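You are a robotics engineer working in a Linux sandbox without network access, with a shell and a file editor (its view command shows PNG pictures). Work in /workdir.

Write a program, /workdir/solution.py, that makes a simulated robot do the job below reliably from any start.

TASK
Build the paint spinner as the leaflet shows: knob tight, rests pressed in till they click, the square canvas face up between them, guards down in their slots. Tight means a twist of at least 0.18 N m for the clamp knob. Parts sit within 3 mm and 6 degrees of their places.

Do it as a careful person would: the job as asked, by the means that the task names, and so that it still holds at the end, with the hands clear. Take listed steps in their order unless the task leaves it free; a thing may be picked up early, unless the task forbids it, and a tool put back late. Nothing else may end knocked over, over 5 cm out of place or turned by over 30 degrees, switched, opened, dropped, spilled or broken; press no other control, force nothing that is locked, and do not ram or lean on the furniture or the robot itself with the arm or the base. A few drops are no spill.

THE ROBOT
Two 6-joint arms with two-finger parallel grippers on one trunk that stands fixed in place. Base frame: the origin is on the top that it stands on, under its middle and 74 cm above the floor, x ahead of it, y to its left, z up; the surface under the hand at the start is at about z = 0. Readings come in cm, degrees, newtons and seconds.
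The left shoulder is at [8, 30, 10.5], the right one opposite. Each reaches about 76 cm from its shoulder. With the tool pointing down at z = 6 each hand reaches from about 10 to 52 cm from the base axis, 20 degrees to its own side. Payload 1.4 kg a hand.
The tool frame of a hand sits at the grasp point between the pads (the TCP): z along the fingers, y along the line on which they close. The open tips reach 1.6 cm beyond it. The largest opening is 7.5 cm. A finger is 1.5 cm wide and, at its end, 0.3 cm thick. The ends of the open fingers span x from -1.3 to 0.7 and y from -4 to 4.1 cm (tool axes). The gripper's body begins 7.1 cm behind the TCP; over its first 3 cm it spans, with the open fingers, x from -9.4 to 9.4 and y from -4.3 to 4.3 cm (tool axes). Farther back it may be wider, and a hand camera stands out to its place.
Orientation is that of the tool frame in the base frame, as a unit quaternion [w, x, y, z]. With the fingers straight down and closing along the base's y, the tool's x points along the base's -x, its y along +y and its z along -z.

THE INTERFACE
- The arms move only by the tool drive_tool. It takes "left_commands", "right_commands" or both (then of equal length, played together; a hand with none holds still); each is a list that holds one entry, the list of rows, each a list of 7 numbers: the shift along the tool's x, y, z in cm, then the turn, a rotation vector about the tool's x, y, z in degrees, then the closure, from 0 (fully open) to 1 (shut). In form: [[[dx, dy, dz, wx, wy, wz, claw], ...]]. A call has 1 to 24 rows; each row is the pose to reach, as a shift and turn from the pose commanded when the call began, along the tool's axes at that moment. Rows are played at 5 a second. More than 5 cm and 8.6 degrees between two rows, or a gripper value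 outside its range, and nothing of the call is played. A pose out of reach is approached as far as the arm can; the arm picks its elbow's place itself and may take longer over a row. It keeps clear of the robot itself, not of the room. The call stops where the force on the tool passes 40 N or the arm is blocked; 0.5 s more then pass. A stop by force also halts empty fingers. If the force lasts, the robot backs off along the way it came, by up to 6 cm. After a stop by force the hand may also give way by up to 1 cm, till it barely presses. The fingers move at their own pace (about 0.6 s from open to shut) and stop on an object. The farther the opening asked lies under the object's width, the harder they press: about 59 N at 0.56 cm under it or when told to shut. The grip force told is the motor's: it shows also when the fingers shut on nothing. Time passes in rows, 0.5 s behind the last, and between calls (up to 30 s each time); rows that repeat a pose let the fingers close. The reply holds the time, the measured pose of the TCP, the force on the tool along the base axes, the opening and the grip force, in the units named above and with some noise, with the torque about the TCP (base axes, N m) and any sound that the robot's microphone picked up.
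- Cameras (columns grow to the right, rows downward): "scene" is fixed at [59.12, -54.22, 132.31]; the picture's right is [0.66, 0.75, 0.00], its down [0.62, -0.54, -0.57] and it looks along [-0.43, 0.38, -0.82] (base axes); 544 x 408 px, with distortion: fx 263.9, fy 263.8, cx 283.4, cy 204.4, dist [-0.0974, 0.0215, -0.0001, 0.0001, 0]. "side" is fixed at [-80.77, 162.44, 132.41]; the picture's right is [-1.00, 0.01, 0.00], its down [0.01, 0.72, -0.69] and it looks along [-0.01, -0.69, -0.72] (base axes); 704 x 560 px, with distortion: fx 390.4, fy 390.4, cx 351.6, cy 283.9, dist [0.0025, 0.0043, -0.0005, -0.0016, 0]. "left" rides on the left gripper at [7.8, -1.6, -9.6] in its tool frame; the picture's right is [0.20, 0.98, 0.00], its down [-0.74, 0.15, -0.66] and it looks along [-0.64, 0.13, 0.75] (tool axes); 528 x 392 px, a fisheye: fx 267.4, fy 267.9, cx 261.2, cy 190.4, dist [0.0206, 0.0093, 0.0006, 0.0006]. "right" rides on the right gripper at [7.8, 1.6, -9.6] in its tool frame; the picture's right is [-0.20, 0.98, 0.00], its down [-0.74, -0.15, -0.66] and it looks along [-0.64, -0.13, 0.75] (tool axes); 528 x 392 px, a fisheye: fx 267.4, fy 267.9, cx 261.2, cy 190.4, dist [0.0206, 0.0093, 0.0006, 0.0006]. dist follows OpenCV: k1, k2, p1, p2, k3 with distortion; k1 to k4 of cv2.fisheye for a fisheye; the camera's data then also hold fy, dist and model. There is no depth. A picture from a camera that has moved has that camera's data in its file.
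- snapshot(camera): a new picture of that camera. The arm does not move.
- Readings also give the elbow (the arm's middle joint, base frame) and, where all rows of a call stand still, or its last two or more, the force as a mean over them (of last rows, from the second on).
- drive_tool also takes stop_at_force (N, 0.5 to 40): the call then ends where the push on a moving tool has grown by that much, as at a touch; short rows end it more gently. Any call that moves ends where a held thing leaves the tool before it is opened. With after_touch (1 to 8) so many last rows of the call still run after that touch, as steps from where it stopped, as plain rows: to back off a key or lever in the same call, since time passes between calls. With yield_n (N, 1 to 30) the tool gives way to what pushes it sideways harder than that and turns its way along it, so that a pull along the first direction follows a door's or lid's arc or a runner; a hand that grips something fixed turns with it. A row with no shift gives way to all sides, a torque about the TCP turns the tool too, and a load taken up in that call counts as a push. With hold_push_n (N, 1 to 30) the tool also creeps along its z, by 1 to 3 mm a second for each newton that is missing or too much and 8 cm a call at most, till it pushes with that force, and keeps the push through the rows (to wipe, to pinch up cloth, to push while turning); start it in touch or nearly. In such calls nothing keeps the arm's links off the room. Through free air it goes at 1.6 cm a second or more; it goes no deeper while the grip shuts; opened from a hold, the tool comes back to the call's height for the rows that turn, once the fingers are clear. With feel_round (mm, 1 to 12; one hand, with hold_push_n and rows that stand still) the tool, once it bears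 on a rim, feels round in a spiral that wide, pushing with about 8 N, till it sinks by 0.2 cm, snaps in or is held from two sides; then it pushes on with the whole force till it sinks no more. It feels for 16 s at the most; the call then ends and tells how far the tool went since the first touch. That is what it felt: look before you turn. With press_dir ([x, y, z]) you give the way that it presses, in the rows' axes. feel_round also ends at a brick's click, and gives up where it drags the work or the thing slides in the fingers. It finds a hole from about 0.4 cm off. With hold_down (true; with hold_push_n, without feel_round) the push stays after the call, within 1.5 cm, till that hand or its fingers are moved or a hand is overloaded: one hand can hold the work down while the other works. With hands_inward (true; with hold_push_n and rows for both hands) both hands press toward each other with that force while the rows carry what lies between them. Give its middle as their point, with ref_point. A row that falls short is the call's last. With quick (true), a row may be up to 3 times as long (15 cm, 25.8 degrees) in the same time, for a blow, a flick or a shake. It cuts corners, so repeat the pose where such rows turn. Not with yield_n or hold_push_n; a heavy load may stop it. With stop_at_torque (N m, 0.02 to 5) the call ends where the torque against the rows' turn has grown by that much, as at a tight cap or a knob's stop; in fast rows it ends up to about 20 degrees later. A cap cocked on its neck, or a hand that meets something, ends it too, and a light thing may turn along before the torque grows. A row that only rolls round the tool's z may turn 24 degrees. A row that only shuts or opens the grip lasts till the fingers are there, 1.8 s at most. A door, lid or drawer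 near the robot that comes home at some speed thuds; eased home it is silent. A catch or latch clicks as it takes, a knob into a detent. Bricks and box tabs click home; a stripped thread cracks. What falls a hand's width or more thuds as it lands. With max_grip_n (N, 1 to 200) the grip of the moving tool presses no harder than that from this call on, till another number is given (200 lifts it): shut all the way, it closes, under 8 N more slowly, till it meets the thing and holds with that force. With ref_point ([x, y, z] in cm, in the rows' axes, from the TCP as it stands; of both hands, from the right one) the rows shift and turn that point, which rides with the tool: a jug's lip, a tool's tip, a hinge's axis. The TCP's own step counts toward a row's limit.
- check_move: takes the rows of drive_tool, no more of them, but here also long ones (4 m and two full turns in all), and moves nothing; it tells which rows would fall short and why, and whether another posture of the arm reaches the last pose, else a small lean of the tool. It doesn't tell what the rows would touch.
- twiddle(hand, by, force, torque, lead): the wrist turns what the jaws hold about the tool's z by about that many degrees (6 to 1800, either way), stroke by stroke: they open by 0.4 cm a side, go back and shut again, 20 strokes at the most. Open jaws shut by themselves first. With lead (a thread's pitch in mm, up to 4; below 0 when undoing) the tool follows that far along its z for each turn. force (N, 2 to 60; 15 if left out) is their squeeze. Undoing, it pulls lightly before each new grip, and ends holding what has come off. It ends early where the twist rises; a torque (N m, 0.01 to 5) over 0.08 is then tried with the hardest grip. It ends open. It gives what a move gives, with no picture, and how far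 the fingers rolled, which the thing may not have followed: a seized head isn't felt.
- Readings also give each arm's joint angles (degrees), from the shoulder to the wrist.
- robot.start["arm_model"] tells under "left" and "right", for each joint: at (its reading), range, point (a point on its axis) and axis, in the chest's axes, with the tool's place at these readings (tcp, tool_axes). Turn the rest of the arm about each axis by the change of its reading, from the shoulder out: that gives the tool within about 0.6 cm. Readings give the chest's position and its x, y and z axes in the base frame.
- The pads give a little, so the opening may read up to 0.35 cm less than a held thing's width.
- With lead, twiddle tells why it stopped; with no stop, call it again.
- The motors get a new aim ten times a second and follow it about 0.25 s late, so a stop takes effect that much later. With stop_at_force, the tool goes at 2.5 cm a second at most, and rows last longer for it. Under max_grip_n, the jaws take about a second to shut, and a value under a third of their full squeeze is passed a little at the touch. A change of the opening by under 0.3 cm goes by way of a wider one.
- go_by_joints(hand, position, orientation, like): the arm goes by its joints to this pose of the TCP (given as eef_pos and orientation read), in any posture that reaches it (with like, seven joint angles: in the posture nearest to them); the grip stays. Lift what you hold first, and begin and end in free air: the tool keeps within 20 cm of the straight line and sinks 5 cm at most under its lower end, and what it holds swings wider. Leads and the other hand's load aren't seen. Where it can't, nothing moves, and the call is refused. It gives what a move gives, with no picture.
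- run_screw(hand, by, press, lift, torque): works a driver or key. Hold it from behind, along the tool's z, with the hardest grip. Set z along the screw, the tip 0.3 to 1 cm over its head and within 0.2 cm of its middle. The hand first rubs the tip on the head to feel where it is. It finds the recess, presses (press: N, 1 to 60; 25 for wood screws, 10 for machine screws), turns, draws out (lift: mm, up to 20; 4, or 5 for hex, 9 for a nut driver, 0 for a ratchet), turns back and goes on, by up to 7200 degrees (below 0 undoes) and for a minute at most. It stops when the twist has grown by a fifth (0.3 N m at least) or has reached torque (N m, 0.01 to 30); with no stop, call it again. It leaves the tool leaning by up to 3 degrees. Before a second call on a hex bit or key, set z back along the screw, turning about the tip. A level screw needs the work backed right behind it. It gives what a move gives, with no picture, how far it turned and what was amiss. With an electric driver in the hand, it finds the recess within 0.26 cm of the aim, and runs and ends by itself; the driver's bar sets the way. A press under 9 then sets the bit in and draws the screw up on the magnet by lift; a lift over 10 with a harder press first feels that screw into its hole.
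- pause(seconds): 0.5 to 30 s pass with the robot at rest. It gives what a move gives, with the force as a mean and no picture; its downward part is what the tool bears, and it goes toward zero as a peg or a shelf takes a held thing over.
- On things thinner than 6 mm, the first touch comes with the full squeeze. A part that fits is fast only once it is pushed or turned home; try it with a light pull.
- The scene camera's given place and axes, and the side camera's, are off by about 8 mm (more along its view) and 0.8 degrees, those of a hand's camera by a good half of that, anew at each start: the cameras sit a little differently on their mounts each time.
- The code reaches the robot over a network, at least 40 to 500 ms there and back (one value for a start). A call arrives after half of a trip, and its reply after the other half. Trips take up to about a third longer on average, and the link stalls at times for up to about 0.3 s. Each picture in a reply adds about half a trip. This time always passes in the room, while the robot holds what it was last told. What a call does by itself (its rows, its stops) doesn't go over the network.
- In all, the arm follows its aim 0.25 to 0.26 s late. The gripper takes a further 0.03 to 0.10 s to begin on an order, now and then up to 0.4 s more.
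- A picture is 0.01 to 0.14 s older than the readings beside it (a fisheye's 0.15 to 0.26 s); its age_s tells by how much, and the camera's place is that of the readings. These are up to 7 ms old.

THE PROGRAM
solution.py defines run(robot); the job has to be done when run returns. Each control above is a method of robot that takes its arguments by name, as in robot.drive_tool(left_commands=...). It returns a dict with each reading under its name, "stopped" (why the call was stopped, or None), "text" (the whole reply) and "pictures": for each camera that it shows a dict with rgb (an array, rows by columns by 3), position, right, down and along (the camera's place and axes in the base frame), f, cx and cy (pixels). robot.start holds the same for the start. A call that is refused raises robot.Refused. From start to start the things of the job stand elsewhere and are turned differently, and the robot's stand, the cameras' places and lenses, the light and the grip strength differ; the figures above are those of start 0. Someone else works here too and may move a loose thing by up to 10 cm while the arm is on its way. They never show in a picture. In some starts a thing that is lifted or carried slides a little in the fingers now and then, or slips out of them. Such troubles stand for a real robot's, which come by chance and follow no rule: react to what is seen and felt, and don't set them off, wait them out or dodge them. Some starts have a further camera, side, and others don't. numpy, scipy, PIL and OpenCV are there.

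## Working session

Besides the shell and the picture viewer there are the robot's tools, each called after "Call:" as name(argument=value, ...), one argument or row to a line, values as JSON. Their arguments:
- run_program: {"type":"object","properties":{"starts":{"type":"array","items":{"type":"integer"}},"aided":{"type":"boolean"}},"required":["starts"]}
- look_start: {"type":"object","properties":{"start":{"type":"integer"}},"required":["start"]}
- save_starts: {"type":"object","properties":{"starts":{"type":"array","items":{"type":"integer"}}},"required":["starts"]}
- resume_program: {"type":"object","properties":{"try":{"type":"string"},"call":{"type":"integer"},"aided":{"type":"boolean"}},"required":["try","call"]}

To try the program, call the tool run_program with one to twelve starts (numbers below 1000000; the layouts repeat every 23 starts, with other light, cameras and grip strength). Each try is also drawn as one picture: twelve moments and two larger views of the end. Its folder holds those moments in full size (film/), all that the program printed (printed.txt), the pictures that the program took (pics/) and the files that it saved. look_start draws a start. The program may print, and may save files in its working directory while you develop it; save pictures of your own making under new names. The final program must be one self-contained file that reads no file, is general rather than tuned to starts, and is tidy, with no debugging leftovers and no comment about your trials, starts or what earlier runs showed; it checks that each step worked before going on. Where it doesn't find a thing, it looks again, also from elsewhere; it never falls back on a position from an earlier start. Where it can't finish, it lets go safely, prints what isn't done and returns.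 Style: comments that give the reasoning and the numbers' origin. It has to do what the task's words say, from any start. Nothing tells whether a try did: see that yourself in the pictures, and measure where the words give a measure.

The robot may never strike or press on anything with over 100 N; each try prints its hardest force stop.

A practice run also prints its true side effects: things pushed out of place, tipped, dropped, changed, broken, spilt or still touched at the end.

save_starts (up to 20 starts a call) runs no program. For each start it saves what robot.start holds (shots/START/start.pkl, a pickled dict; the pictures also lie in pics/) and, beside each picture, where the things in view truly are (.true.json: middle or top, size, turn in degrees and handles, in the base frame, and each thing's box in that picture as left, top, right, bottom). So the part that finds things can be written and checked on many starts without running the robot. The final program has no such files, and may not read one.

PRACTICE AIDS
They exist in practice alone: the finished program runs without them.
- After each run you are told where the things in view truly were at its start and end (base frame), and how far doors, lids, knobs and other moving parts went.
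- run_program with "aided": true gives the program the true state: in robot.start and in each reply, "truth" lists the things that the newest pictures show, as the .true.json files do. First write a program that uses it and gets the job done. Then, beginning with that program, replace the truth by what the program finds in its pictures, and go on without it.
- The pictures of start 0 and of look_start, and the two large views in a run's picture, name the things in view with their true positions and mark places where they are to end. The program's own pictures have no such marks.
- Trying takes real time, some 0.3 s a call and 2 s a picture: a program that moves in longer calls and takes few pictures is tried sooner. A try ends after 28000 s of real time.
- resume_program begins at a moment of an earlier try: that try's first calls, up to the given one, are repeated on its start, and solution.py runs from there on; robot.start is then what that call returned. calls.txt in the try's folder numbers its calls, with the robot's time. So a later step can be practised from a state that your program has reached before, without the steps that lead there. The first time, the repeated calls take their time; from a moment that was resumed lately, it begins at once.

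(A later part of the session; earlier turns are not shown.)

```bash
cd /workdir && cat dev/src/60_hands.py
```

```text
# ---------------------------------------------------------------- handling

# The last 2.8 cm of a finger's gripping face, as points (x, z) of the tool frame.
PAD = grid(np.arange(-3, 0.56, 0.05), np.arange(-1.2, 1.61, 0.05))
PAD = PAD[PAD[:, 0] > -0.72 - 0.89 * (1.4 - PAD[:, 1]).clip(0)]
# How far the fingers reach down a part's sides: to 1.5 mm and more above its underside.
BITE = {BEARING: 0.66, SPACER: 1.1, HUB: 1.9, BLACK_ARM: 0.95, ORANGE_ARM: 0.95, KNOB: 1.4, REST: 1.25, GUARD: 2.6}
# From how far the hand comes in, and goes out, along its fingers.
APPROACH = {CANVAS: 4.6, GUARD: 4.0}
# The height of the point that meets the pin or the hole first.
MOUTH = {ORANGE_ARM: 0.6, REST: -0.9}


def symmetries(kind):
    return turn(2, np.arange(0, 360, 15 if kind.is_round else 360 / kind.turns))


def close_up(kind):
    return GUARD_FACE if kind is GUARD else kind


def grip_width(kind):
    return kind.size[2 if kind is CANVAS else 1]


def side_grasps(kind, cants=(0,)):
    """Tool poses that grip a part across its y axis, and what speaks against each. The tool may
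    lean about that axis, since the wrist's stop rules out an upright tool far from the shoulder.
    Beside something tall it may also be canted sideways; the part then tips as the fingers shut."""
    options = []
    # An arm is held beside its notch, where the other arm is to lie, best with the notch in view.
    places = {0: 0} if kind.is_round else {3: 0, 4.5: 0.4, 6.2: 1, 7.5: 2, -3.4: 1.5, -5.5: 2, -7.4: 3}
    if kind is GUARD:
        places = {x: (x / 7) ** 2 for x in np.arange(-9.6, 9.7, 1.6)}
    for lean in range(-84, 91, 6):
        tool = hand_down(0, lean)
        pad = PAD @ tool[:3, [0, 2]].T
        low = pad[:, 2].min()
        offset = [-pad[pad[:, 2] < low + BITE[kind], 0].mean(), 0, kind.size[2] - BITE[kind] - low]
        if kind.is_round and not -36 <= lean <= 48:
            offset = kind.middle - place(tool, [-0.15, 0, 1.1])
        options += [(shift([x, 0, 0]) @ shift(offset) @ tool, cost + ((lean - 6) / (45 if kind is GUARD else 22)) ** 2)
                    for x, cost in places.items()]
    tools, costs = map(np.array, zip(*options))
    raised = [shift(abs(cant) / 130 * kind.size[1] * UP) @ tools for cant in cants]
    canted = [shift(kind.middle) @ turn(0, cant) @ shift(-kind.middle) @ each for cant, each in zip(cants, raised)]
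    return np.vstack(canted), np.vstack(raised), np.vstack(raised), np.ravel([costs + abs(cant) / 4 for cant in cants])


def canvas_grasps():
    """The canvas is wider than the hand opens, so it is gripped by its thickness, beside the middle
    of an edge, where a rest will be. Near the bench the hand has to dip; the canvas then tips by as
    much when the fingers shut. Where it has to dip over the rests too, the far edge is set down first."""
    options = []
    for side, (along, slant), roll, dip, last_dip in itertools.product(
            (-1, 1), [(4, -15), (4, 0), (4.2, 15), (4.6, 30), (5.1, 45)], (-90, 90), range(4, 25, 4), (0, 2.5, 5, 8)):
        at = upright([-5.1, side * along, 0.9], -side * slant)
        taking, holding, leaving = (at @ hand_down(0, 90 - d) @ turn(2, roll) @ shift([0.6, 0, -0.3]) for d in (dip, 0, last_dip))
        rests = place(leaving @ inverse(holding) @ symmetries(CANVAS), [6.35, 0, 0])
        options.append((taking, holding, shift(-rests[:, 2].min() * UP) @ leaving, (dip / 12) ** 2 + (last_dip / 4) ** 2))
    return map(np.array, zip(*options))


class Seat:
    """Where a part may end: `places` in the frame of the bench under its `carrier` (a built-in thing, or else
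    the base), what speaks against each, and the `depth` that it slides down from where it first meets it."""

    def __init__(self, bench, carrier, places, depth, costs=0.0, is_final=True):
        self.bench, self.carrier, self.places, self.depth = bench, carrier, places.reshape(-1, 4, 4), depth
        self.costs, self.is_final = np.zeros(len(self.places)) + costs, is_final

    @property
    def frame(self):
        return flattened(self.carrier.pose) if self.carrier else self.bench.base


class Hold:
    """How a part is to be taken and where to, and then how it sits in the hand. `taking`, `holding` and
    `leaving` are the tool's poses relative to the part before the grip, in it and after it."""

    def __init__(self, arm, thing, source, grasp, opening, way_out, seat, spot, cost):
        self.arm, self.thing, self.kind, self.source = arm, thing, thing.kind, source
        self.taking, self.holding, self.leaving = grasp
        self.opening, self.way_out, self.seat, self.spot, self.cost = opening, way_out, seat, spot, cost
        self.in_tool = inverse(self.holding)
        self.in_camera = inverse(arm.mount()) @ self.in_tool
        self.mouth = MOUTH.get(self.kind, 0) * UP

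    @property
    def pose(self):
        return self.arm.tool() @ self.in_tool

    @property
    def goal(self):
        """The part's pose when the fingers are to open."""
        return self.seat.frame @ self.spot @ self.leaving @ inverse(self.holding)

    @property
    def height(self):
        return place(self.pose, self.mouth)[2] - place(self.goal, self.mouth)[2]

    def tool_at(self, height):
        return shift(height * UP) @ self.goal @ inverse(self.in_tool)


class Hands(Bench):
    """Takes parts up, carries them and brings them over their places."""

    def strain(self, arm, tools, opening, ignore=()):
        """What speaks against each series of tool poses: joints near their stops, things near the
        hand. At a series' first pose the fingertips may all but touch the ground."""
        q = arm.joints_for(tools)
        # A straight arm has no reach to spare for corrections, so the elbow's stop is taken to be at 25 degrees.
        room = np.minimum(room_in_joints(q), np.nan_to_num(q[..., 2] - 25)).min(-1)
        costs, good = np.full(room.shape, np.inf), room > 2
        if good.any():
            gaps = arm.clearance(q[good], opening, NO_LOAD, ["clutter", *ignore] + ["other arm"] * (not arm.other.is_busy))
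            costs[good] = np.where(gaps.min(1) > 0.05, 3 * ramp(gaps[:, 1:].min(1), 0.7, 0) ** 2, np.inf)
        return costs + 2 * ramp(room, 9, 2) ** 2 + (np.nan_to_num(q[..., 0, 4:] / [80, 200]) ** 2).sum(-1)

    def way_out(self, thing):
        """The shift that frees a part: straight up, or aslant from under an overhang."""
        if thing.kind is GUARD:
            return (POST_TOP if thing.is_built_in else 5) * UP
        balls, lift = thing.kind.balls(), 3.0
        ways = np.array([UP] + [hand_down(0, 180 - slant, yaw)[:3, 2] for slant, yaw in grid([30, 55], range(0, 360, 30))])
        points = place(thing.pose, balls[:, :3]) + ways[:, None, None] * lift * np.array([0.55, 0.8, 1])[:, None, None]
        gaps = np.min([solid.distance(points) - balls[:, 3] for name, solid in self.solids.items()
                       if not name.startswith((thing.name, "clutter", "stand"))], 0).min((1, 2))
        return lift * ways[0 if gaps[0] > 0.35 else gaps.argmax()]

    def plan_hold(self, thing, seat, arms=None, cants=(0,)):
        """The best way to take a thing so that the same hand can lower it into its seat, or None."""
        kind, best, back = thing.kind, None, shift(-APPROACH.get(thing.kind, 3.0) / 2 * UP)
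        taking, holding, leaving, costs = canvas_grasps() if kind is CANVAS else side_grasps(kind, cants)
        sources = thing.pose @ symmetries(kind)
        if kind.reversible and tilt(thing.pose) > 60:
            sources = np.vstack([sources, kind.turned_over(sources)])
        width, way_out = grip_width(kind), self.way_out(thing)
        for arm in arms or (self.right, self.left):
            at = seat.frame @ seat.places[:, None] @ leaving
            series = [at, shift(0.6 * UP) @ at, at @ back @ back, shift((seat.depth + 2.5) * UP) @ at]
            placing = self.strain(arm, np.stack(series, 2), width + 1, [thing.name]) + seat.costs[:, None]
            # The right hand does the work where it can, so that the left one is free to watch.
            later = placing.min(0) + costs + (arm is self.left and kind is not GUARD)
            usable = np.flatnonzero(later < min(later.min() + 9, best.cost if best else np.inf))
            for spare, cost in ((2.2, 0), (1.1, 0.6), (0.6, 2)) if len(usable) else ():
                if best and best.cost < later.min() + cost:
                    break
                at = sources[:, None] @ taking[usable]
                series = [at, shift(0.6 * UP * (kind is not CANVAS)) @ at, at @ back, at @ back @ back]
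                total = self.strain(arm, np.stack(series, 2), width + spare) + later[usable] + cost
                for tool in thing.bad_grasps:
                    total += 4 * ramp(norm((at - tool)[..., :3, :3]).max(-1), 0.7, 0.2)
                good = np.isfinite(total)
                lifted = shift(np.outer([0, 0.2, 0.6, 1], way_out)) @ at[good][:, None]
                total[good] += 0.5 * self.strain(arm, lifted, width - 0.3, [thing.name])
                i, j = np.unravel_index(total.argmin(), total.shape)
                if total[i, j] < (best.cost if best else np.inf):
                    k = usable[j]
                    best = Hold(arm, thing, sources[i], (taking[k], holding[k], leaving[k]), width + spare, way_out,
                                seat, seat.places[placing[:, k].argmin()], total[i, j])
        return best

    def sight_loose(self, hold, reach):
        """Where the part lies as this hand's camera sees it, which cancels the errors of the hand's pose."""
        kind, view, screens = close_up(hold.kind), hold.arm.look(), self.screens(hold.thing.name)
        slant = 0.02 if tilt(hold.source) < 5 else 2
        spread = [0.5, 0.5, 0.15 if slant < 1 else 0.5, slant + (kind is GUARD_FACE), slant, 0.01 if kind.is_round else 3]
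        pose, score = fit_near(kind, hold.source, [view], spread, reach, screens, 0.8)
        # One picture tells little of the distance, so the part is slid along the line of sight to its known height.
        sight = place(pose, kind.middle) - view.eye
        if slant > 1:
            pose = shift(sight * (place(hold.source, kind.middle) - view.eye - sight)[2] / sight[2]) @ pose
        note('sight', kind.name, score, pose[:3, 3] - hold.source[:3, 3])
        if score < 0.28:
            raise Lost(f"the {kind.name} is no longer where it was")
        hold.source = pose

    def take(self, hold):
        arm, kind, width = hold.arm, hold.kind, grip_width(hold.kind)
        tool = hold.source @ hold.taking
        self.go(arm, arm.joints_for(tool @ shift(-APPROACH.get(kind, 3.0) * UP)), hold.opening, 3, [arm.joints_for(tool)])
        arm.accept_position()
        self.sight_loose(hold, 0.5)
        for _ in range(3):
            tool = hold.source @ hold.taking
            arm.straight(tool, 0.7, 3)
            arm.settle(tool, UP, 0.1, 2)
            self.sight_loose(hold, 0.25)
            if norm(place(hold.source @ hold.taking, UP) - place(arm.tool(), UP)) < 0.25:
                break
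        found = inverse(hold.source) @ arm.tool()
        if kind is CANVAS:
            arm.straight(shift(-8 * tool[2, 2] * UP) @ arm.tool(arm.aim), 0.4, 2, 0, max_grip_n=10)
        if abs(arm.grip(0, 50) - width + 0.1) > 0.4:
            raise Lost(f"the fingers shut to {arm.width} cm on the {kind.name}")
        # The pads centre the part and square it between them; along them it stays as it was found.
        off = untwist(inverse(hold.taking) @ found) * [1, 0, 1, 0, 1, 0]
        hold.in_tool = inverse(hold.holding @ twist(off))
        hold.in_camera = inverse(arm.mount()) @ hold.in_tool
        note('gripped', arm.width, off)
        self.put(hold.thing, None)
        balls = kind.balls()
        arm.load = np.c_[place(hold.in_tool, balls[:, :3]), balls[:, 3]]
        arm.straight(shift(hold.way_out) @ arm.tool(arm.aim), 0.8, 1)
        self.check_grip(hold)

    @staticmethod
    def check_grip(hold):
        if abs(hold.arm.width - grip_width(hold.kind) + 0.1) > min(0.4, grip_width(hold.kind) / 2):
            raise Lost(f"the {hold.kind.name} has slipped from the fingers")

    def look_at_base(self, arm):
        """A picture from this hand and one from the other."""
        return [self.anchored(each.look()) for each in (arm, arm.other)]

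    def anchored(self, view):
        """Sets a picture's camera pose right by the marks on the tray, if it shows enough of them."""
        sighting = sight_base(view, self.base)
        if not sighting:
            guess = guess_base(view)
            sighting = guess is not None and sight_base(view, flattened(guess), (1, 0.5), 7)
        if sighting:
            off = place(view.pose @ sighting.seen, MARK_POINTS) - place(self.base, MARK_POINTS)
            note('anchor', view.arm.hand, sighting.marks, off.mean(0))
            if norm(off[:, :2]).max() > 0.9 and sighting.marks >= 7:
                self.move_base(view.pose @ sighting.seen)
            view.pose, view.doubt = self.base @ inverse(sighting.seen), 0.04
        return view

    def post_watcher(self, arm, points):
        """Puts a hand where its camera sees `points` past the other hand, and from another side than that does."""
        middle, screens = points.mean(0), self.screens() + [arm.other]
        marks = place(self.base, MARK_POINTS)
        other_sight = unit((arm.other.tool() @ arm.other.mount())[:3, 3] - middle)
        q, eyes = self.camera_postures(arm, middle, 24, 50)
        q, eyes = np.vstack([arm.q, q]), np.vstack([(arm.tool() @ arm.mount())[:3, 3], eyes])
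        merit = (norm(np.cross(unit(eyes - middle), other_sight)) - norm(eyes - middle) / 40
                 - 0.7 * unit(eyes - middle)[:, 2] ** 2 - np.abs(q - arm.q).max(1) / 600
                 - 2 * ramp(arm.other.gap_to(*arm.balls(q)), 8, 3))
        merit[0] += 0.35
        for i, camera in enumerate(arm.tool(q) @ arm.mount()):
            shown = self.narrow_view[arm].shows(points, camera)
            sharp = ramp(self.sharpness(self.narrow_view[arm], camera, marks), 2.5, 5)
            for wanted, worth in ((points, 2 * shown), (marks, 1.2 * sharp)):
                merit[i] += np.mean(worth * ~np.any([screen.hides(eyes[i], wanted) for screen in screens], 0))
        if merit.argmax():
            arm.travel(q[merit.argmax()], 0.5, 3)

    def refit(self, thing, views, screens=()):
        """Follows a built-in part that may have shifted or turned a little. Returns how well it fits."""
        kind = close_up(thing.kind)
        screens = [*screens, *self.screens(kind.name), *(self.solids[other.name] for other in self.built(KNOB, REST)
                                                         if other is not thing)]
        spread = [0.25, 0.25, *([0.04, 0.3, 0.3] if " arm" in kind.name else [0.2, 1, 1]), 0.01 if kind.is_round else 5]
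        pose, score = fit_near(kind, thing.pose, views, spread, 0.45, screens, 0.55)
        note('refit', kind.name, score, rel(self, pose), tell(thing.kind))
        if score > 0.25:
            self.put(thing, pose)
        return score

    def sight_held(self, hold, views):
        """Measures how the part sits in the hand; views[0] is that hand's own."""
        kind, start = close_up(hold.kind), views[0].pose @ hold.in_camera
        across = np.abs(hold.in_tool[1, :3])
        spread = np.r_[0.25 - 0.12 * across, 1 + 3 * across] * [1, 1, 1, 1, 1, 0.01 if kind.is_round else 1]
        pose, score = fit_part(kind, start, views, spread, (8, 5, 3, 2, 1.5), self.screens() + [hold.arm])
        note('held', kind.name, score, untwist(inverse(start) @ pose), rel(self, pose), tell(hold.kind))
        hold.in_camera, hold.in_tool = inverse(views[0].pose) @ pose, inverse(hold.arm.tool()) @ pose
        return score

    def bring(self, hold, height):
        """Moves the held part through free air till its mouth is exactly over its place."""
        hold.arm.straight(hold.tool_at(height), 0.7, 3)
        hold.arm.settle(hold.tool_at(height), place(hold.in_tool, hold.mouth), 0.05)

    def slide(self, hold, height, step=0.4, **options):
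        """Takes the held part straight down or up."""
        arm = hold.arm
        tool = arm.tool(arm.aim)
        way = place(hold.goal, hold.mouth) + height * UP - place(tool @ hold.in_tool, hold.mouth)
        stopped = arm.straight(shift(way) @ tool, step, 2, **options)
        note('slide', height, rel(self, hold.pose), sense(arm), tell(hold.kind))
        return stopped

    def spin(self, angle):
        """Notes that the cross has turned, with all that is on it."""
        axis = shift(self.built(ORANGE_ARM)[0].pose[:3, 3])
        for thing in self.built(BLACK_ARM, ORANGE_ARM, KNOB, REST, CANVAS):
            self.put(thing, axis @ turn(2, angle) @ inverse(axis) @ thing.pose)

    def sight_cross(self, views, screens=()):
        """Follows the cross, which spins at a touch. The orange arm tells roughly how far it has turned."""
        for orange in self.built(ORANGE_ARM) * (not self.left.is_busy and not self.right.is_busy):
            angles = np.arange(-88, 90, 2)
            points = place(orange.pose @ turn(2, angles), grid(np.r_[-8:-2, 3:9], [-1.1, 0, 1.1], [1.2]))
            like = sum(view.likeness("orange", sample(view.smooth, view.pixels(points)) / 64) * view.shows(points)
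                       for view in views)
            self.spin(angles[(like.sum(1) - 0.03 * np.abs(angles)).argmax()])
        for thing in self.built(BLACK_ARM, ORANGE_ARM):
            self.put(thing, shift(ARM_Z * UP) @ flattened(thing.pose))
            self.refit(thing, views, screens)
        for rest in self.built(REST):
            self.put(rest, min(self.holes(), key=lambda hole: norm(hole[2][:3, 3] - rest.middle))[2])

    def holes(self):
        """The four places for rests: the arm, the turn to its end, and the pose there with x pointing outward."""
        return [(thing, end, flattened(thing.pose) @ turn(2, end) @ shift([HOLE_AT, 0, KNOB_Z]))
                for thing in self.built(ORANGE_ARM, BLACK_ARM) for end in (0, 180)]

    def carry(self, hold):
        """Carries the part over its place and posts the other hand to watch."""
        arm, corners = hold.arm, hold.kind.balls()[:, :3]
        self.go(arm, arm.joints_for(hold.tool_at(hold.seat.depth + 2.5)), None, 2, [arm.joints_for(hold.tool_at(0))])
        self.check_grip(hold)
        arm.accept_position()
        if not arm.other.is_busy:
            self.post_watcher(arm.other, place(shift(-UP) @ hold.pose, self.rng.permutation(corners)[:16]))

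    def aim(self, hold):
        """Measures where the held part is, and the cross if it goes there. A hand that holds the cross
        sees little, so the other then goes by its own picture alone, which shows both."""
        is_alone = hold.arm.other.is_busy
        views = [hold.arm.look()] if is_alone else self.look_at_base(hold.arm)
        self.sight_held(hold, views)
        if hold.seat.carrier and (is_alone or hold.height > hold.seat.depth + 1.3):
            self.sight_cross(views, [hold.arm, Solid(hold.pose @ shift(hold.kind.middle), hold.kind.size / 2)])

    def hover(self, hold):
        """Brings the part to 3 mm over where it first meets its seat, measuring twice on the way."""
        for height in (0.55, 0.3):
            self.aim(hold)
            self.bring(hold, hold.seat.depth + height)

    @staticmethod
    def feel(hold):
        """Has a part that bears on a rim feel round for its way in. Returns whether it sank."""
        arm, before = hold.arm, hold.height
        down = -chain(arm.hand, arm.command)[-1][2, :3]
        arm.send(np.array([arm.command] * 2), hold_push_n=7, feel_round=4, press_dir=down.tolist())
        arm.forget_command()
        note('felt', hold.height - before, sense(arm), tell(hold.kind))
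        return hold.height < before - 0.3

    def insert(self, hold):
        """Lowers the part into its seat. It first goes 5.5 mm in, which makes about 8 N if it bears on the rim
        instead. Arm and fingers give by more than their readings tell, so the cameras judge which it is."""
        depth = hold.seat.depth
        for _ in range(4):
            self.hover(hold)
            self.slide(hold, depth - 0.55)
            self.aim(hold)
            is_free = hold.height < depth - 0.3
            for _ in range(3):
                if not (is_free or self.feel(hold) or hold.height < 0.25):
                    break
                self.slide(hold, -0.35, stop_at_force=12)
                if hold.height < 0.25:
                    return self.ease(hold.arm)
                is_free = False
            self.slide(hold, depth + 2, 0.7)
            hold.arm.accept_position()
        raise Trouble(f"the {hold.kind.name} does not go into its place")

    @staticmethod
    def ease(arm):
        """Takes the push off a hand, so that it does not jump when the fingers open."""
        arm.aim, arm.last_way = arm.q, np.zeros(6)
        arm.follow([arm.q - arm.pushing(arm.force[2] * arm.is_adrift)], 1)

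    def set_down(self, hold):
        self.slide(hold, -0.25, 0.6, stop_at_force=10)
        self.ease(hold.arm)

    def let_go(self, hold):
        arm, kind = hold.arm, hold.kind
        arm.grip(grip_width(kind) + 1.2)
        arm.load = NO_LOAD
        self.put(hold.thing, hold.seat.frame @ hold.spot)
        arm.retreat(APPROACH.get(kind, 3.0))

    def put_back(self, hold):
        """Returns a part that is in the hand to where it was taken from."""
        hold.seat = Seat(self, None, inverse(self.base) @ hold.source, hold.way_out[2] - 2.5, is_final=False)
        hold.spot, hold.leaving = hold.seat.places[0], hold.taking
        self.go(hold.arm, hold.arm.joints_for(hold.tool_at(hold.way_out[2])), None, 2)
        self.bring(hold, hold.way_out[2] - 1)
        self.set_down(hold)
        self.let_go(hold)
```

```bash
cd /workdir && cat dev/src/70_build.py
```

```text
# ---------------------------------------------------------------- building

CANTS = (0, -7, 7, -14, 14)


class Builder(Hands):
    """The leaflet's steps."""

    def steps(self):
        bearing, spacer = BEARING.size[2], SPACER.size[2]
        on_pin = [("lower bearing", BEARING, SEAT_Z), ("spacer", SPACER, SEAT_Z + bearing),
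                  ("upper bearing", BEARING, SEAT_Z + bearing + spacer), ("hub", HUB, HUB_Z)]
        return ([(name, functools.partial(self.plan_round, kind, z, PIN_TOP), self.insert) for name, kind, z in on_pin]
                + [("black arm", self.plan_black_arm, self.insert), ("orange arm", self.plan_orange_arm, self.insert),
                   # The knob slips 6 mm over the stud before its thread takes.
                   ("knob", functools.partial(self.plan_round, KNOB, STUD_TOP - 0.6, STUD_TOP), self.screw_on)]
                + [(f"rest {n}", self.plan_rest, self.press_in) for n in (1, 2, 3, 4)]
                + [("canvas", self.plan_canvas, self.lay_canvas)]
                + [(f"guard {n}", self.plan_guard, self.insert) for n in (1, 2, 3, 4)])

    def install(self, plan, finish):
        """One step: takes a part, puts it in and looks whether it sits right. After a mishap it begins anew."""
        for attempt in range(7):
            hold = None
            try:
                hold = plan()
                note('==', hold.thing.name, hold.arm.hand, hold.cost, hold.taking[:3, 2], hold.taking[:3, 3], hold.opening, rel(self, hold.goal))
                is_new, hold.thing.is_built_in = not hold.thing.is_built_in, False
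                self.take(hold)
                self.carry(hold)
                (finish if hold.seat.is_final else self.set_down)(hold)
                self.let_go(hold)
                self.free_helper()
                if hold.seat.is_final and self.confirm(hold) and is_new:
                    return
            except Trouble as trouble:
                note('TROUBLE', repr(trouble))
                self.recover(hold, trouble)
                if not hold and attempt > 1:
                    raise
        raise Trouble("seven attempts failed")

    def recover(self, hold, trouble):
        """Empties the hands, draws them back, and looks at what has become of the part."""
        if hold and len(hold.arm.load) and not isinstance(trouble, Lost):
            self.put_back(hold)
        elif hold:
            hold.arm.load = NO_LOAD
            hold.arm.grip(min(hold.opening, hold.arm.width + 1))
            hold.arm.retreat(3.5)
        self.free_helper()
        if not hold:
            return
        if isinstance(trouble, Lost):
            self.put(hold.thing, None)
            self.look_again(np.array([hold.source[:3, 3], hold.arm.tool()[:3, 3]]))
        else:
            hold.thing.is_sure = False
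            hold.arm.own_margin += 0.2 * isinstance(trouble, OutOfReach)
        for thing in self.loose(hold.kind):
            if norm(thing.pose[:3, 3] - hold.source[:3, 3]) < 1:
                thing.bad_grasps = hold.thing.bad_grasps + [hold.source @ hold.taking]

    def confirm(self, hold):
        """Whether the cameras find the part in its place. If they don't at once, they look from elsewhere."""
        thing, home = hold.thing, hold.thing.pose
        thing.is_built_in = True
        views = self.look_at_base(hold.arm)
        for _ in range(3):
            self.put(thing, home)
            self.sight_cross(views, self.arms)
            home = thing.pose
            score = self.refit(thing, views, self.arms)
            if score > 0.25 and norm((thing.pose - home)[:3, 3]) < 0.6 and tilt(thing.pose) < 4:
                if thing.kind not in (BLACK_ARM, ORANGE_ARM):
                    self.put(thing, home)
                return True
            views = [self.anchored(view) for view in self.look_closely(thing, 2)]
        self.put(thing, None)
        self.look_again(np.array([thing.middle, hold.source[:3, 3]]))
        return False

    def plan_way(self, thing, seat):
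        """A hold that brings a thing into its seat. Where there is none, it is first laid on a free spot
        in front of the robot, turned about as it is to end, where either hand can take it anew."""
        hold = self.plan_hold(thing, seat)
        if not hold or hold.cost > 4:
            hold = self.plan_hold(thing, seat, None, CANTS)
        if not hold:
            kind, balls = thing.kind, thing.kind.balls()[:, :3]
            x, y, yaw = grid([17, 21, 25], range(-24, 13, 6), range(0, 360, 30)).T
            places = upright(np.c_[x, y, 0 * x], yaw)
            gaps = np.min([solid.distance(place(places, balls)).min(1) for name, solid in self.solids.items()
                           if not name.startswith(("bench", "clutter", thing.name))], 0)
            askew = np.abs(wrap(yaw - heading((seat.frame @ seat.places[seat.costs.argmin()])[:3, 0]), 180))
            costs = askew / 20 * (not kind.is_round) + 3 * ramp(gaps, 6, 2)
            places = inverse(self.base) @ places[gaps > 2]
            hold = len(places) and self.plan_hold(thing, Seat(self, None, places, 1, costs[gaps > 2], False), None, CANTS)
        if not hold:
            raise Trouble(f"no hand can take the {thing.kind.name}")
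        return hold

    # Bearings, spacer, hub and arms

    def plan_round(self, kind, z, top):
        return self.plan_way(self.find(kind), Seat(self, None, shift(z * UP) @ symmetries(kind), top - z))

    def plan_black_arm(self):
        """It may lie at any turn, so one is chosen at which the orange arm is easy to lay across it."""
        black, orange = self.find(BLACK_ARM), self.find(ORANGE_ARM)
        places = upright(ARM_Z * UP, np.arange(0, 360, 15))
        holds = [self.plan_hold(orange, Seat(self, None, spot @ turn(2, [90, 270]), 2)) for spot in places[:12]]
        costs = [hold.cost if hold else 8 for hold in holds]
        return self.plan_way(black, Seat(self, None, places, STUD_TOP - ARM_Z, costs * 2))

    def plan_orange_arm(self):
        seat = Seat(self, self.built(BLACK_ARM)[0], upright(ARM_Z * UP, [90, 270]), STUD_TOP - ARM_Z - MOUTH[ORANGE_ARM])
        return self.plan_way(self.find(ORANGE_ARM), seat)

    # The knob

    @staticmethod
    def can_turn_knob(arm, q):
        is_free = room_in_joints(q) > 3
        if is_free.any():
            is_free[is_free] = arm.clearance(q[is_free], 4.4, NO_LOAD, ("hub", "black", "orange", "knob", "other arm")) > 0.7
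        return is_free

    def knob_stroke(self, arm, knob, holdings):
        """The longest clockwise turn of the knob that the arm can make with any of these grips, as tool poses."""
        tools = knob @ turn(2, np.arange(355, -180, -5))[None] @ holdings[:, None]
        q = arm.joints_for(tools)
        is_free = self.can_turn_knob(arm, q)
        strokes = [(i, first, min(first + 34, run.stop)) for i, row in enumerate(is_free)
                   for (run,) in ndimage.find_objects(ndimage.label(row)[0]) for first in range(run.start, run.stop)]
        i, first, last = max(strokes, key=lambda s: s[2] - s[1] - np.ptp(q[s[0], s[1]:s[2], :5], axis=0).sum() / 40
                             - np.abs(q[s[0], s[1]:s[2], 5]).max() / 40)
        return tools[i, first:last]

    def block_cross(self, arm, sweep):
        """The hub spins freely, so the free hand's shut fingers go down between two arms of the cross.
        It leans far out, to stay clear of the other arm in all the postures of `sweep`."""
        draw, count = self.rng.uniform, 4000
        around = draw(-180, 180, count)
        tips = place(self.base @ turn(2, around), [7, 0, ARM_Z - 0.1])
        inward = heading(self.base[:3, 3] - tips)
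        tools = shift(tips) @ hand_down(draw(-180, 180, count), draw(30, 75, count), inward + draw(-50, 50, count)) @ shift(-1.5 * UP)
        series = np.stack([tools, tools @ shift(-2 * UP), tools @ shift(-5 * UP)], 1)
        q = arm.joints_for(series)
        good = np.flatnonzero(room_in_joints(q).min(1) > 3)[:400]
        gaps = arm.clearance(q[good], 0.1, ignore=["other arm"]).min(1)
        good, gaps = good[gaps > 0.6], gaps[gaps > 0.6]
        if not len(good):
            raise Trouble("the free hand cannot reach the cross")
        own, own_radii = arm.balls(q[good][:, ::2], 0.1)
        apart = np.min([arm.other.gap_to(own, own_radii, posture) for posture in sweep], (0, 2))
        best = (np.minimum(gaps, 1.5) + np.minimum(apart, 3) - np.abs(q[good, 0] - arm.q).max(1) / 300).argmax()
        note('block', len(good), gaps[best], apart[best], q[good[best], 0])
        arm.travel(q[good[best], 2], 0.1)
        arm.is_busy = True
        arm.straight(tools[good[best]], 1.2, 2)

    def free_helper(self):
        """The hand that has kept the cross still lets go of it."""
        for arm in self.arms:
            if arm.is_busy:
                arm.is_busy = False
                if arm.width > 1:
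                    self.ease(arm)
                    arm.grip(4.2)
                arm.retreat(4.5)

    def screw_on(self, hold):
        """Runs the knob down its 6.4 turns, stroke by stroke, and then twists it tight. Until it clamps the arms,
        only the friction of a 12 N push (8 mm too deep) keeps the hub from turning along."""
        self.insert(hold)
        arm, knob = hold.arm, upright(hold.pose[:3, 3])
        first = knob @ turn(2, -np.arange(0, 170, 5)) @ inverse(knob) @ arm.tool(arm.aim)
        first = first[:max(2, np.minimum.accumulate(self.can_turn_knob(arm, arm.joints_for(first))).sum())]
        stroke = self.knob_stroke(arm, knob, side_grasps(KNOB)[0][12:21])
        note('stroke', len(first), len(stroke), stroke[0][:3, 2], arm.joints_for(stroke[[0, -1]]))
        self.block_cross(arm.other, arm.joints_for(np.vstack([first[::3], stroke[::3], stroke[-1:]])))
        arm.load, turned, is_down = NO_LOAD, 0, False
        while turned < 4500:
            tools = shift(-min(PITCH * turned / 360, 0.8) * UP) @ (stroke if turned else first)
            if turned:
                self.regrip_knob(arm, tools)
            rows = arm.joints_for(shift(-0.8 * UP) @ tools)
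            turned += 5 * (len(tools) - 1)
            if is_down:
                # Friction puts the torque reading out by 0.1 N m, and part of the twist is lost under
                # the knob, so it is taken to 0.4 N m for the 0.18 that are asked.
                for row in rows[1:]:
                    arm.follow([row], 1, 0)
                    note(' twist', sense(arm), tell(KNOB, BLACK_ARM, HUB))
                    if abs(arm.torque[2]) > 0.4:
                        return self.ease(arm)
            else:
                # Near the end the strokes are slower, so that the stop does not come too late.
                stride = 3 if turned < 1900 else 2
                is_down = arm.follow(np.vstack([rows[1::stride], rows[-1]]), 0, 0, stop_at_torque=0.15, quick=True)
            note(' turned', turned, arm.tool()[2, 3], sense(arm), tell(KNOB, BLACK_ARM, HUB))
        raise Trouble("the knob does not come tight")

    def regrip_knob(self, arm, tools):
        """Takes the push off, opens, rolls back along a stroke and shuts again."""
        if arm.is_adrift:
            self.ease(arm)
            arm.grip(4.4)
            arm.retreat(2.5)
        else:
            arm.follow([arm.joints_for(shift(0.8 * UP) @ arm.tool(arm.aim))] * 3, 0, [0, 0, 4.4])
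        back = arm.joints_for(tools[::-1])
        back = back[np.abs(back[:, 5] - arm.aim[5]).argmin():]
        rows = np.vstack([back[1::3], back[-1], back[-1], back[-1]])
        arm.follow(rows, 0, np.r_[np.full(len(rows) - 1, 4.4), 0], quick=True, max_grip_n=30)

    def turn_cross(self, angle):
        """Turns the finished cross by its knob."""
        if not angle:
            return
        holdings = (symmetries(KNOB)[:, None] @ side_grasps(KNOB)[0][12:21]).reshape(-1, 1, 4, 4)
        arc = turn(2, np.linspace(0, angle, int(abs(angle) / 7) + 3))
        back = shift(-3 * UP)

        def knob():
            return upright([*self.built(ORANGE_ARM)[0].pose[:2, 3], KNOB_Z])

        costs = []
        for arm in self.arms:
            start, end = knob() @ holdings, knob() @ arc[-1] @ holdings
            costs.append(self.strain(arm, np.hstack([start, start @ back]), 4.8)
                         + self.strain(arm, np.hstack([knob() @ arc[::4] @ holdings, end, end @ back]), 4.8,
                                       ("black", "orange", "rest")))
        i, j = np.unravel_index(np.argmin(costs), np.shape(costs))
        if np.isinf(costs[i][j]):
            if abs(angle) < 30:
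                raise Trouble("no hand can turn the cross")
            return self.turn_cross(angle / 2) or self.turn_cross(angle / 2)
        arm = self.arms[i]
        self.grip_cross(arm, lambda: knob() @ holdings[j, 0], 15)
        arm.follow(arm.paced(arm.joints_for(knob() @ arc @ holdings[j, 0]), 2), 1)
        self.spin(angle)
        self.free_helper()

    def grip_cross(self, arm, tool, force):
        """Grips the cross at the pose that the function `tool` gives, after a last look at how it stands."""
        self.go(arm, arm.joints_for(tool() @ shift(-3 * UP)), 4.8, 3, [arm.joints_for(tool())])
        arm.accept_position()
        planned = tool()
        self.sight_cross(self.look_at_base(arm), self.arms)
        if norm((tool() - planned)[:3, 3]) > 1.5:
            raise Trouble("the cross does not stand as it did")
        arm.is_busy = True
        arm.straight(tool(), 0.7, 2)
        arm.settle(tool(), UP, 0.12, 2)
        if not 2.2 < arm.grip(0, force) < 3.4:
            raise Trouble(f"the fingers shut to {arm.width} cm on the cross")
        note('cross gripped', arm.hand, sense(arm), tell(ORANGE_ARM))

    # The rests

    def has_rest(self, pose):
        return any(norm(rest.pose[:3, 3] - pose[:3, 3]) < 2 for rest in self.built(REST))

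    def steadying(self, number):
        """Tool poses that grip the cross at its hole of this number: by the rest there, or by the arm's end."""
        hole = self.holes()[number][2]
        return hole @ upright((0.1 if self.has_rest(hole) else -1.4) * UP, [[0], [180]]) @ side_grasps(REST)[0][8:23]

    def plan_rest(self):
        """The cross spins at a touch, and the hub tips by 15 degrees on its bearings if one end is pushed down.
        So the cross is turned till one hand can hold the end opposite a free hole for the other."""
        rest, options = self.find(REST), []
        helper = max(self.arms, key=lambda arm: norm(rest.middle - arm.foot) + 15 * SIDE[arm.hand])
        for angle in range(-180, 180, 15):
            self.spin(angle)
            for number, (_, _, hole) in enumerate(self.holes()):
                away = hole[:3, 0] @ unit(hole[:3, 3] - helper.foot)
                if away > 0.4 and not self.has_rest(hole):
                    tools = self.steadying(number ^ 1).reshape(-1, 1, 4, 4)
                    costs = self.strain(helper, tools @ shift(np.outer([0, -1.5, -3], UP)), 4.8) + 3 * tools[:, 0, 2, 2]
                    options.append((costs.min() - 2 * away + bool(angle) + abs(angle) / 200, angle, number, costs.argmin()))
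            self.spin(-angle)
        cost, angle, number, grasp = min(options)
        note('steady', cost, angle, number, grasp)
        if np.isinf(cost):
            raise Trouble("no hand can steady the cross")
        self.turn_cross(angle)
        self.grip_cross(helper, lambda: self.steadying(number ^ 1).reshape(-1, 4, 4)[grasp], 50)
        carrier, end, _ = self.holes()[number]
        seat = Seat(self, carrier, turn(2, end) @ shift([HOLE_AT, 0, KNOB_Z]) @ symmetries(REST), -MOUTH[REST])
        hold = self.plan_hold(rest, seat, [helper.other])
        if not hold:
            raise Trouble("no hand can take the rest")
        return hold

    def bear_down(self, force):
        """Both hands push straight down with this force, at the same time."""
        rows = {}
        for arm in self.arms:
            goal = arm.aim + arm.droop + arm.pushing(force)
            rows.update(arm.rows(np.linspace(arm.command, goal, 5)[[1, 2, 3, 4, 4, 4]], [0] * 6))
        reply = self.robot.drive_tool(**rows)
        for arm in self.arms:
            arm.take_readings(reply)
            if reply["stopped"]:
                arm.forget_command()
        note('bear', force, *[(sense(arm), (arm.tool() - arm.tool(arm.aim))[:3, 3]) for arm in self.arms], tell(ORANGE_ARM, REST))

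    def press_in(self, hold):
        """Feels the peg into its hole and presses till it clicks, while the other hand balances the cross."""
        arm = hold.arm
        arm.heard_click = False
        for _ in range(4):
            self.hover(hold)
            self.slide(hold, hold.seat.depth - 0.1)
            self.bear_down(7)
            is_in = arm.heard_click or self.feel(hold) or hold.height < 0.5
            for force in (13, 19, 25):
                if is_in and not arm.heard_click:
                    self.bear_down(force)
            self.bear_down(0)
            if arm.heard_click:
                return self.ease(arm)
            self.slide(hold, hold.seat.depth + 2.5, 0.7)
            arm.accept_position()
        raise Trouble("the rest does not click")

    # Canvas and guards

    def plan_canvas(self):
        """The canvas is held by an edge with a nearly level hand, so the cross is turned to suit that hand."""
        canvas, options = self.find(CANVAS), []
        seat = Seat(self, self.built(ORANGE_ARM)[0], shift(CANVAS_Z * UP) @ symmetries(CANVAS), 1.2)
        for angle in range(-40, 50, 10):
            self.spin(angle)
            hold = self.plan_hold(canvas, seat)
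            options.append((hold.cost + 0.3 * bool(angle) if hold else np.inf, angle))
            self.spin(-angle)
        note('canvas', options)
        self.turn_cross(min(options)[1])
        hold = self.plan_hold(canvas, seat)
        if not hold:
            raise Trouble("no hand can take the canvas")
        return hold

    def lay_canvas(self, hold):
        """The far edge goes down between the pins first. Then the hand sinks as it opens, and the canvas lies flat."""
        arm = hold.arm
        self.hover(hold)
        self.slide(hold, -0.15)
        raised = place(hold.pose, hold.holding[:3, 3])[2] - hold.holding[2, 3] - CANVAS_Z
        arm.grip(grip_width(CANVAS) + 0.5)
        arm.straight(shift(-max(raised, 0.05) * UP) @ arm.tool(arm.aim), 0.25, 1)

    def plan_guard(self):
        """The wrists' stops leave few ways into the far slots, and guards in the stand or in other slots bar some.
        So the whole series of moves is searched, best first. A guard may go on from one slot to another,
        by another grip or the other hand."""
        self.find(GUARD)
        guards = [thing for thing in self.things if thing.kind is GUARD]
        slots = turn(2, [0, 90, 180, 270]) @ upright([SLOT_AT, 0, TRAY_Z], 90)
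        places = np.array([*self.base @ slots, *(guard.pose for guard in guards)])
        start = tuple(int(np.argmax(norm((places - guard.pose)[:, :3, 3]) < 1.5)) for guard in guards)

        def arrange(state):
            for guard, number in zip(guards, state):
                guard.is_built_in = number < 4
                self.put(guard, places[number])

        queue, seen, first = [(0, start, None)], set(), None
        while queue:
            cost, state, first = heapq.heappop(queue)
            if max(state) < 4:
                break
            if frozenset(state) not in seen:
                seen.add(frozenset(state))
                arrange(state)
                for i, slot in itertools.product(range(len(guards)), set(range(4)) - set(state)):
                    then = state[:i] + (slot,) + state[i + 1:]
                    seat = Seat(self, None, slots[slot] @ symmetries(GUARD), POST_TOP - TRAY_Z)
                    hold = frozenset(then) not in seen and self.plan_hold(guards[i], seat)
                    if hold:
                        heapq.heappush(queue, (cost + hold.cost + (3 if state[i] < 4 else -5), then, first or hold))
        arrange(start)
        note('guards', start, state, len(seen))
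        if not first:
            raise Trouble("no hand can bring a guard to a free slot")
        return first


def run(robot):
    builder = Builder(robot)
    steps = builder.steps()
    try:
        builder.survey()
        while steps:
            builder.install(*steps[0][1:])
            checkpoint('done ' + steps[0][0], builder)
            steps.pop(0)
    except (Trouble, robot.Refused) as trouble:
        print(f"Stopped: {trouble}. Not done: {', '.join(name for name, *_ in steps)}.")
    for arm in sorted(builder.arms, key=lambda arm: -arm.tool()[2, 3]):
        try:
            builder.park(arm)
        except (Trouble, robot.Refused) as trouble:
            print(f"The {arm.hand} arm is not parked: {trouble}.")
```

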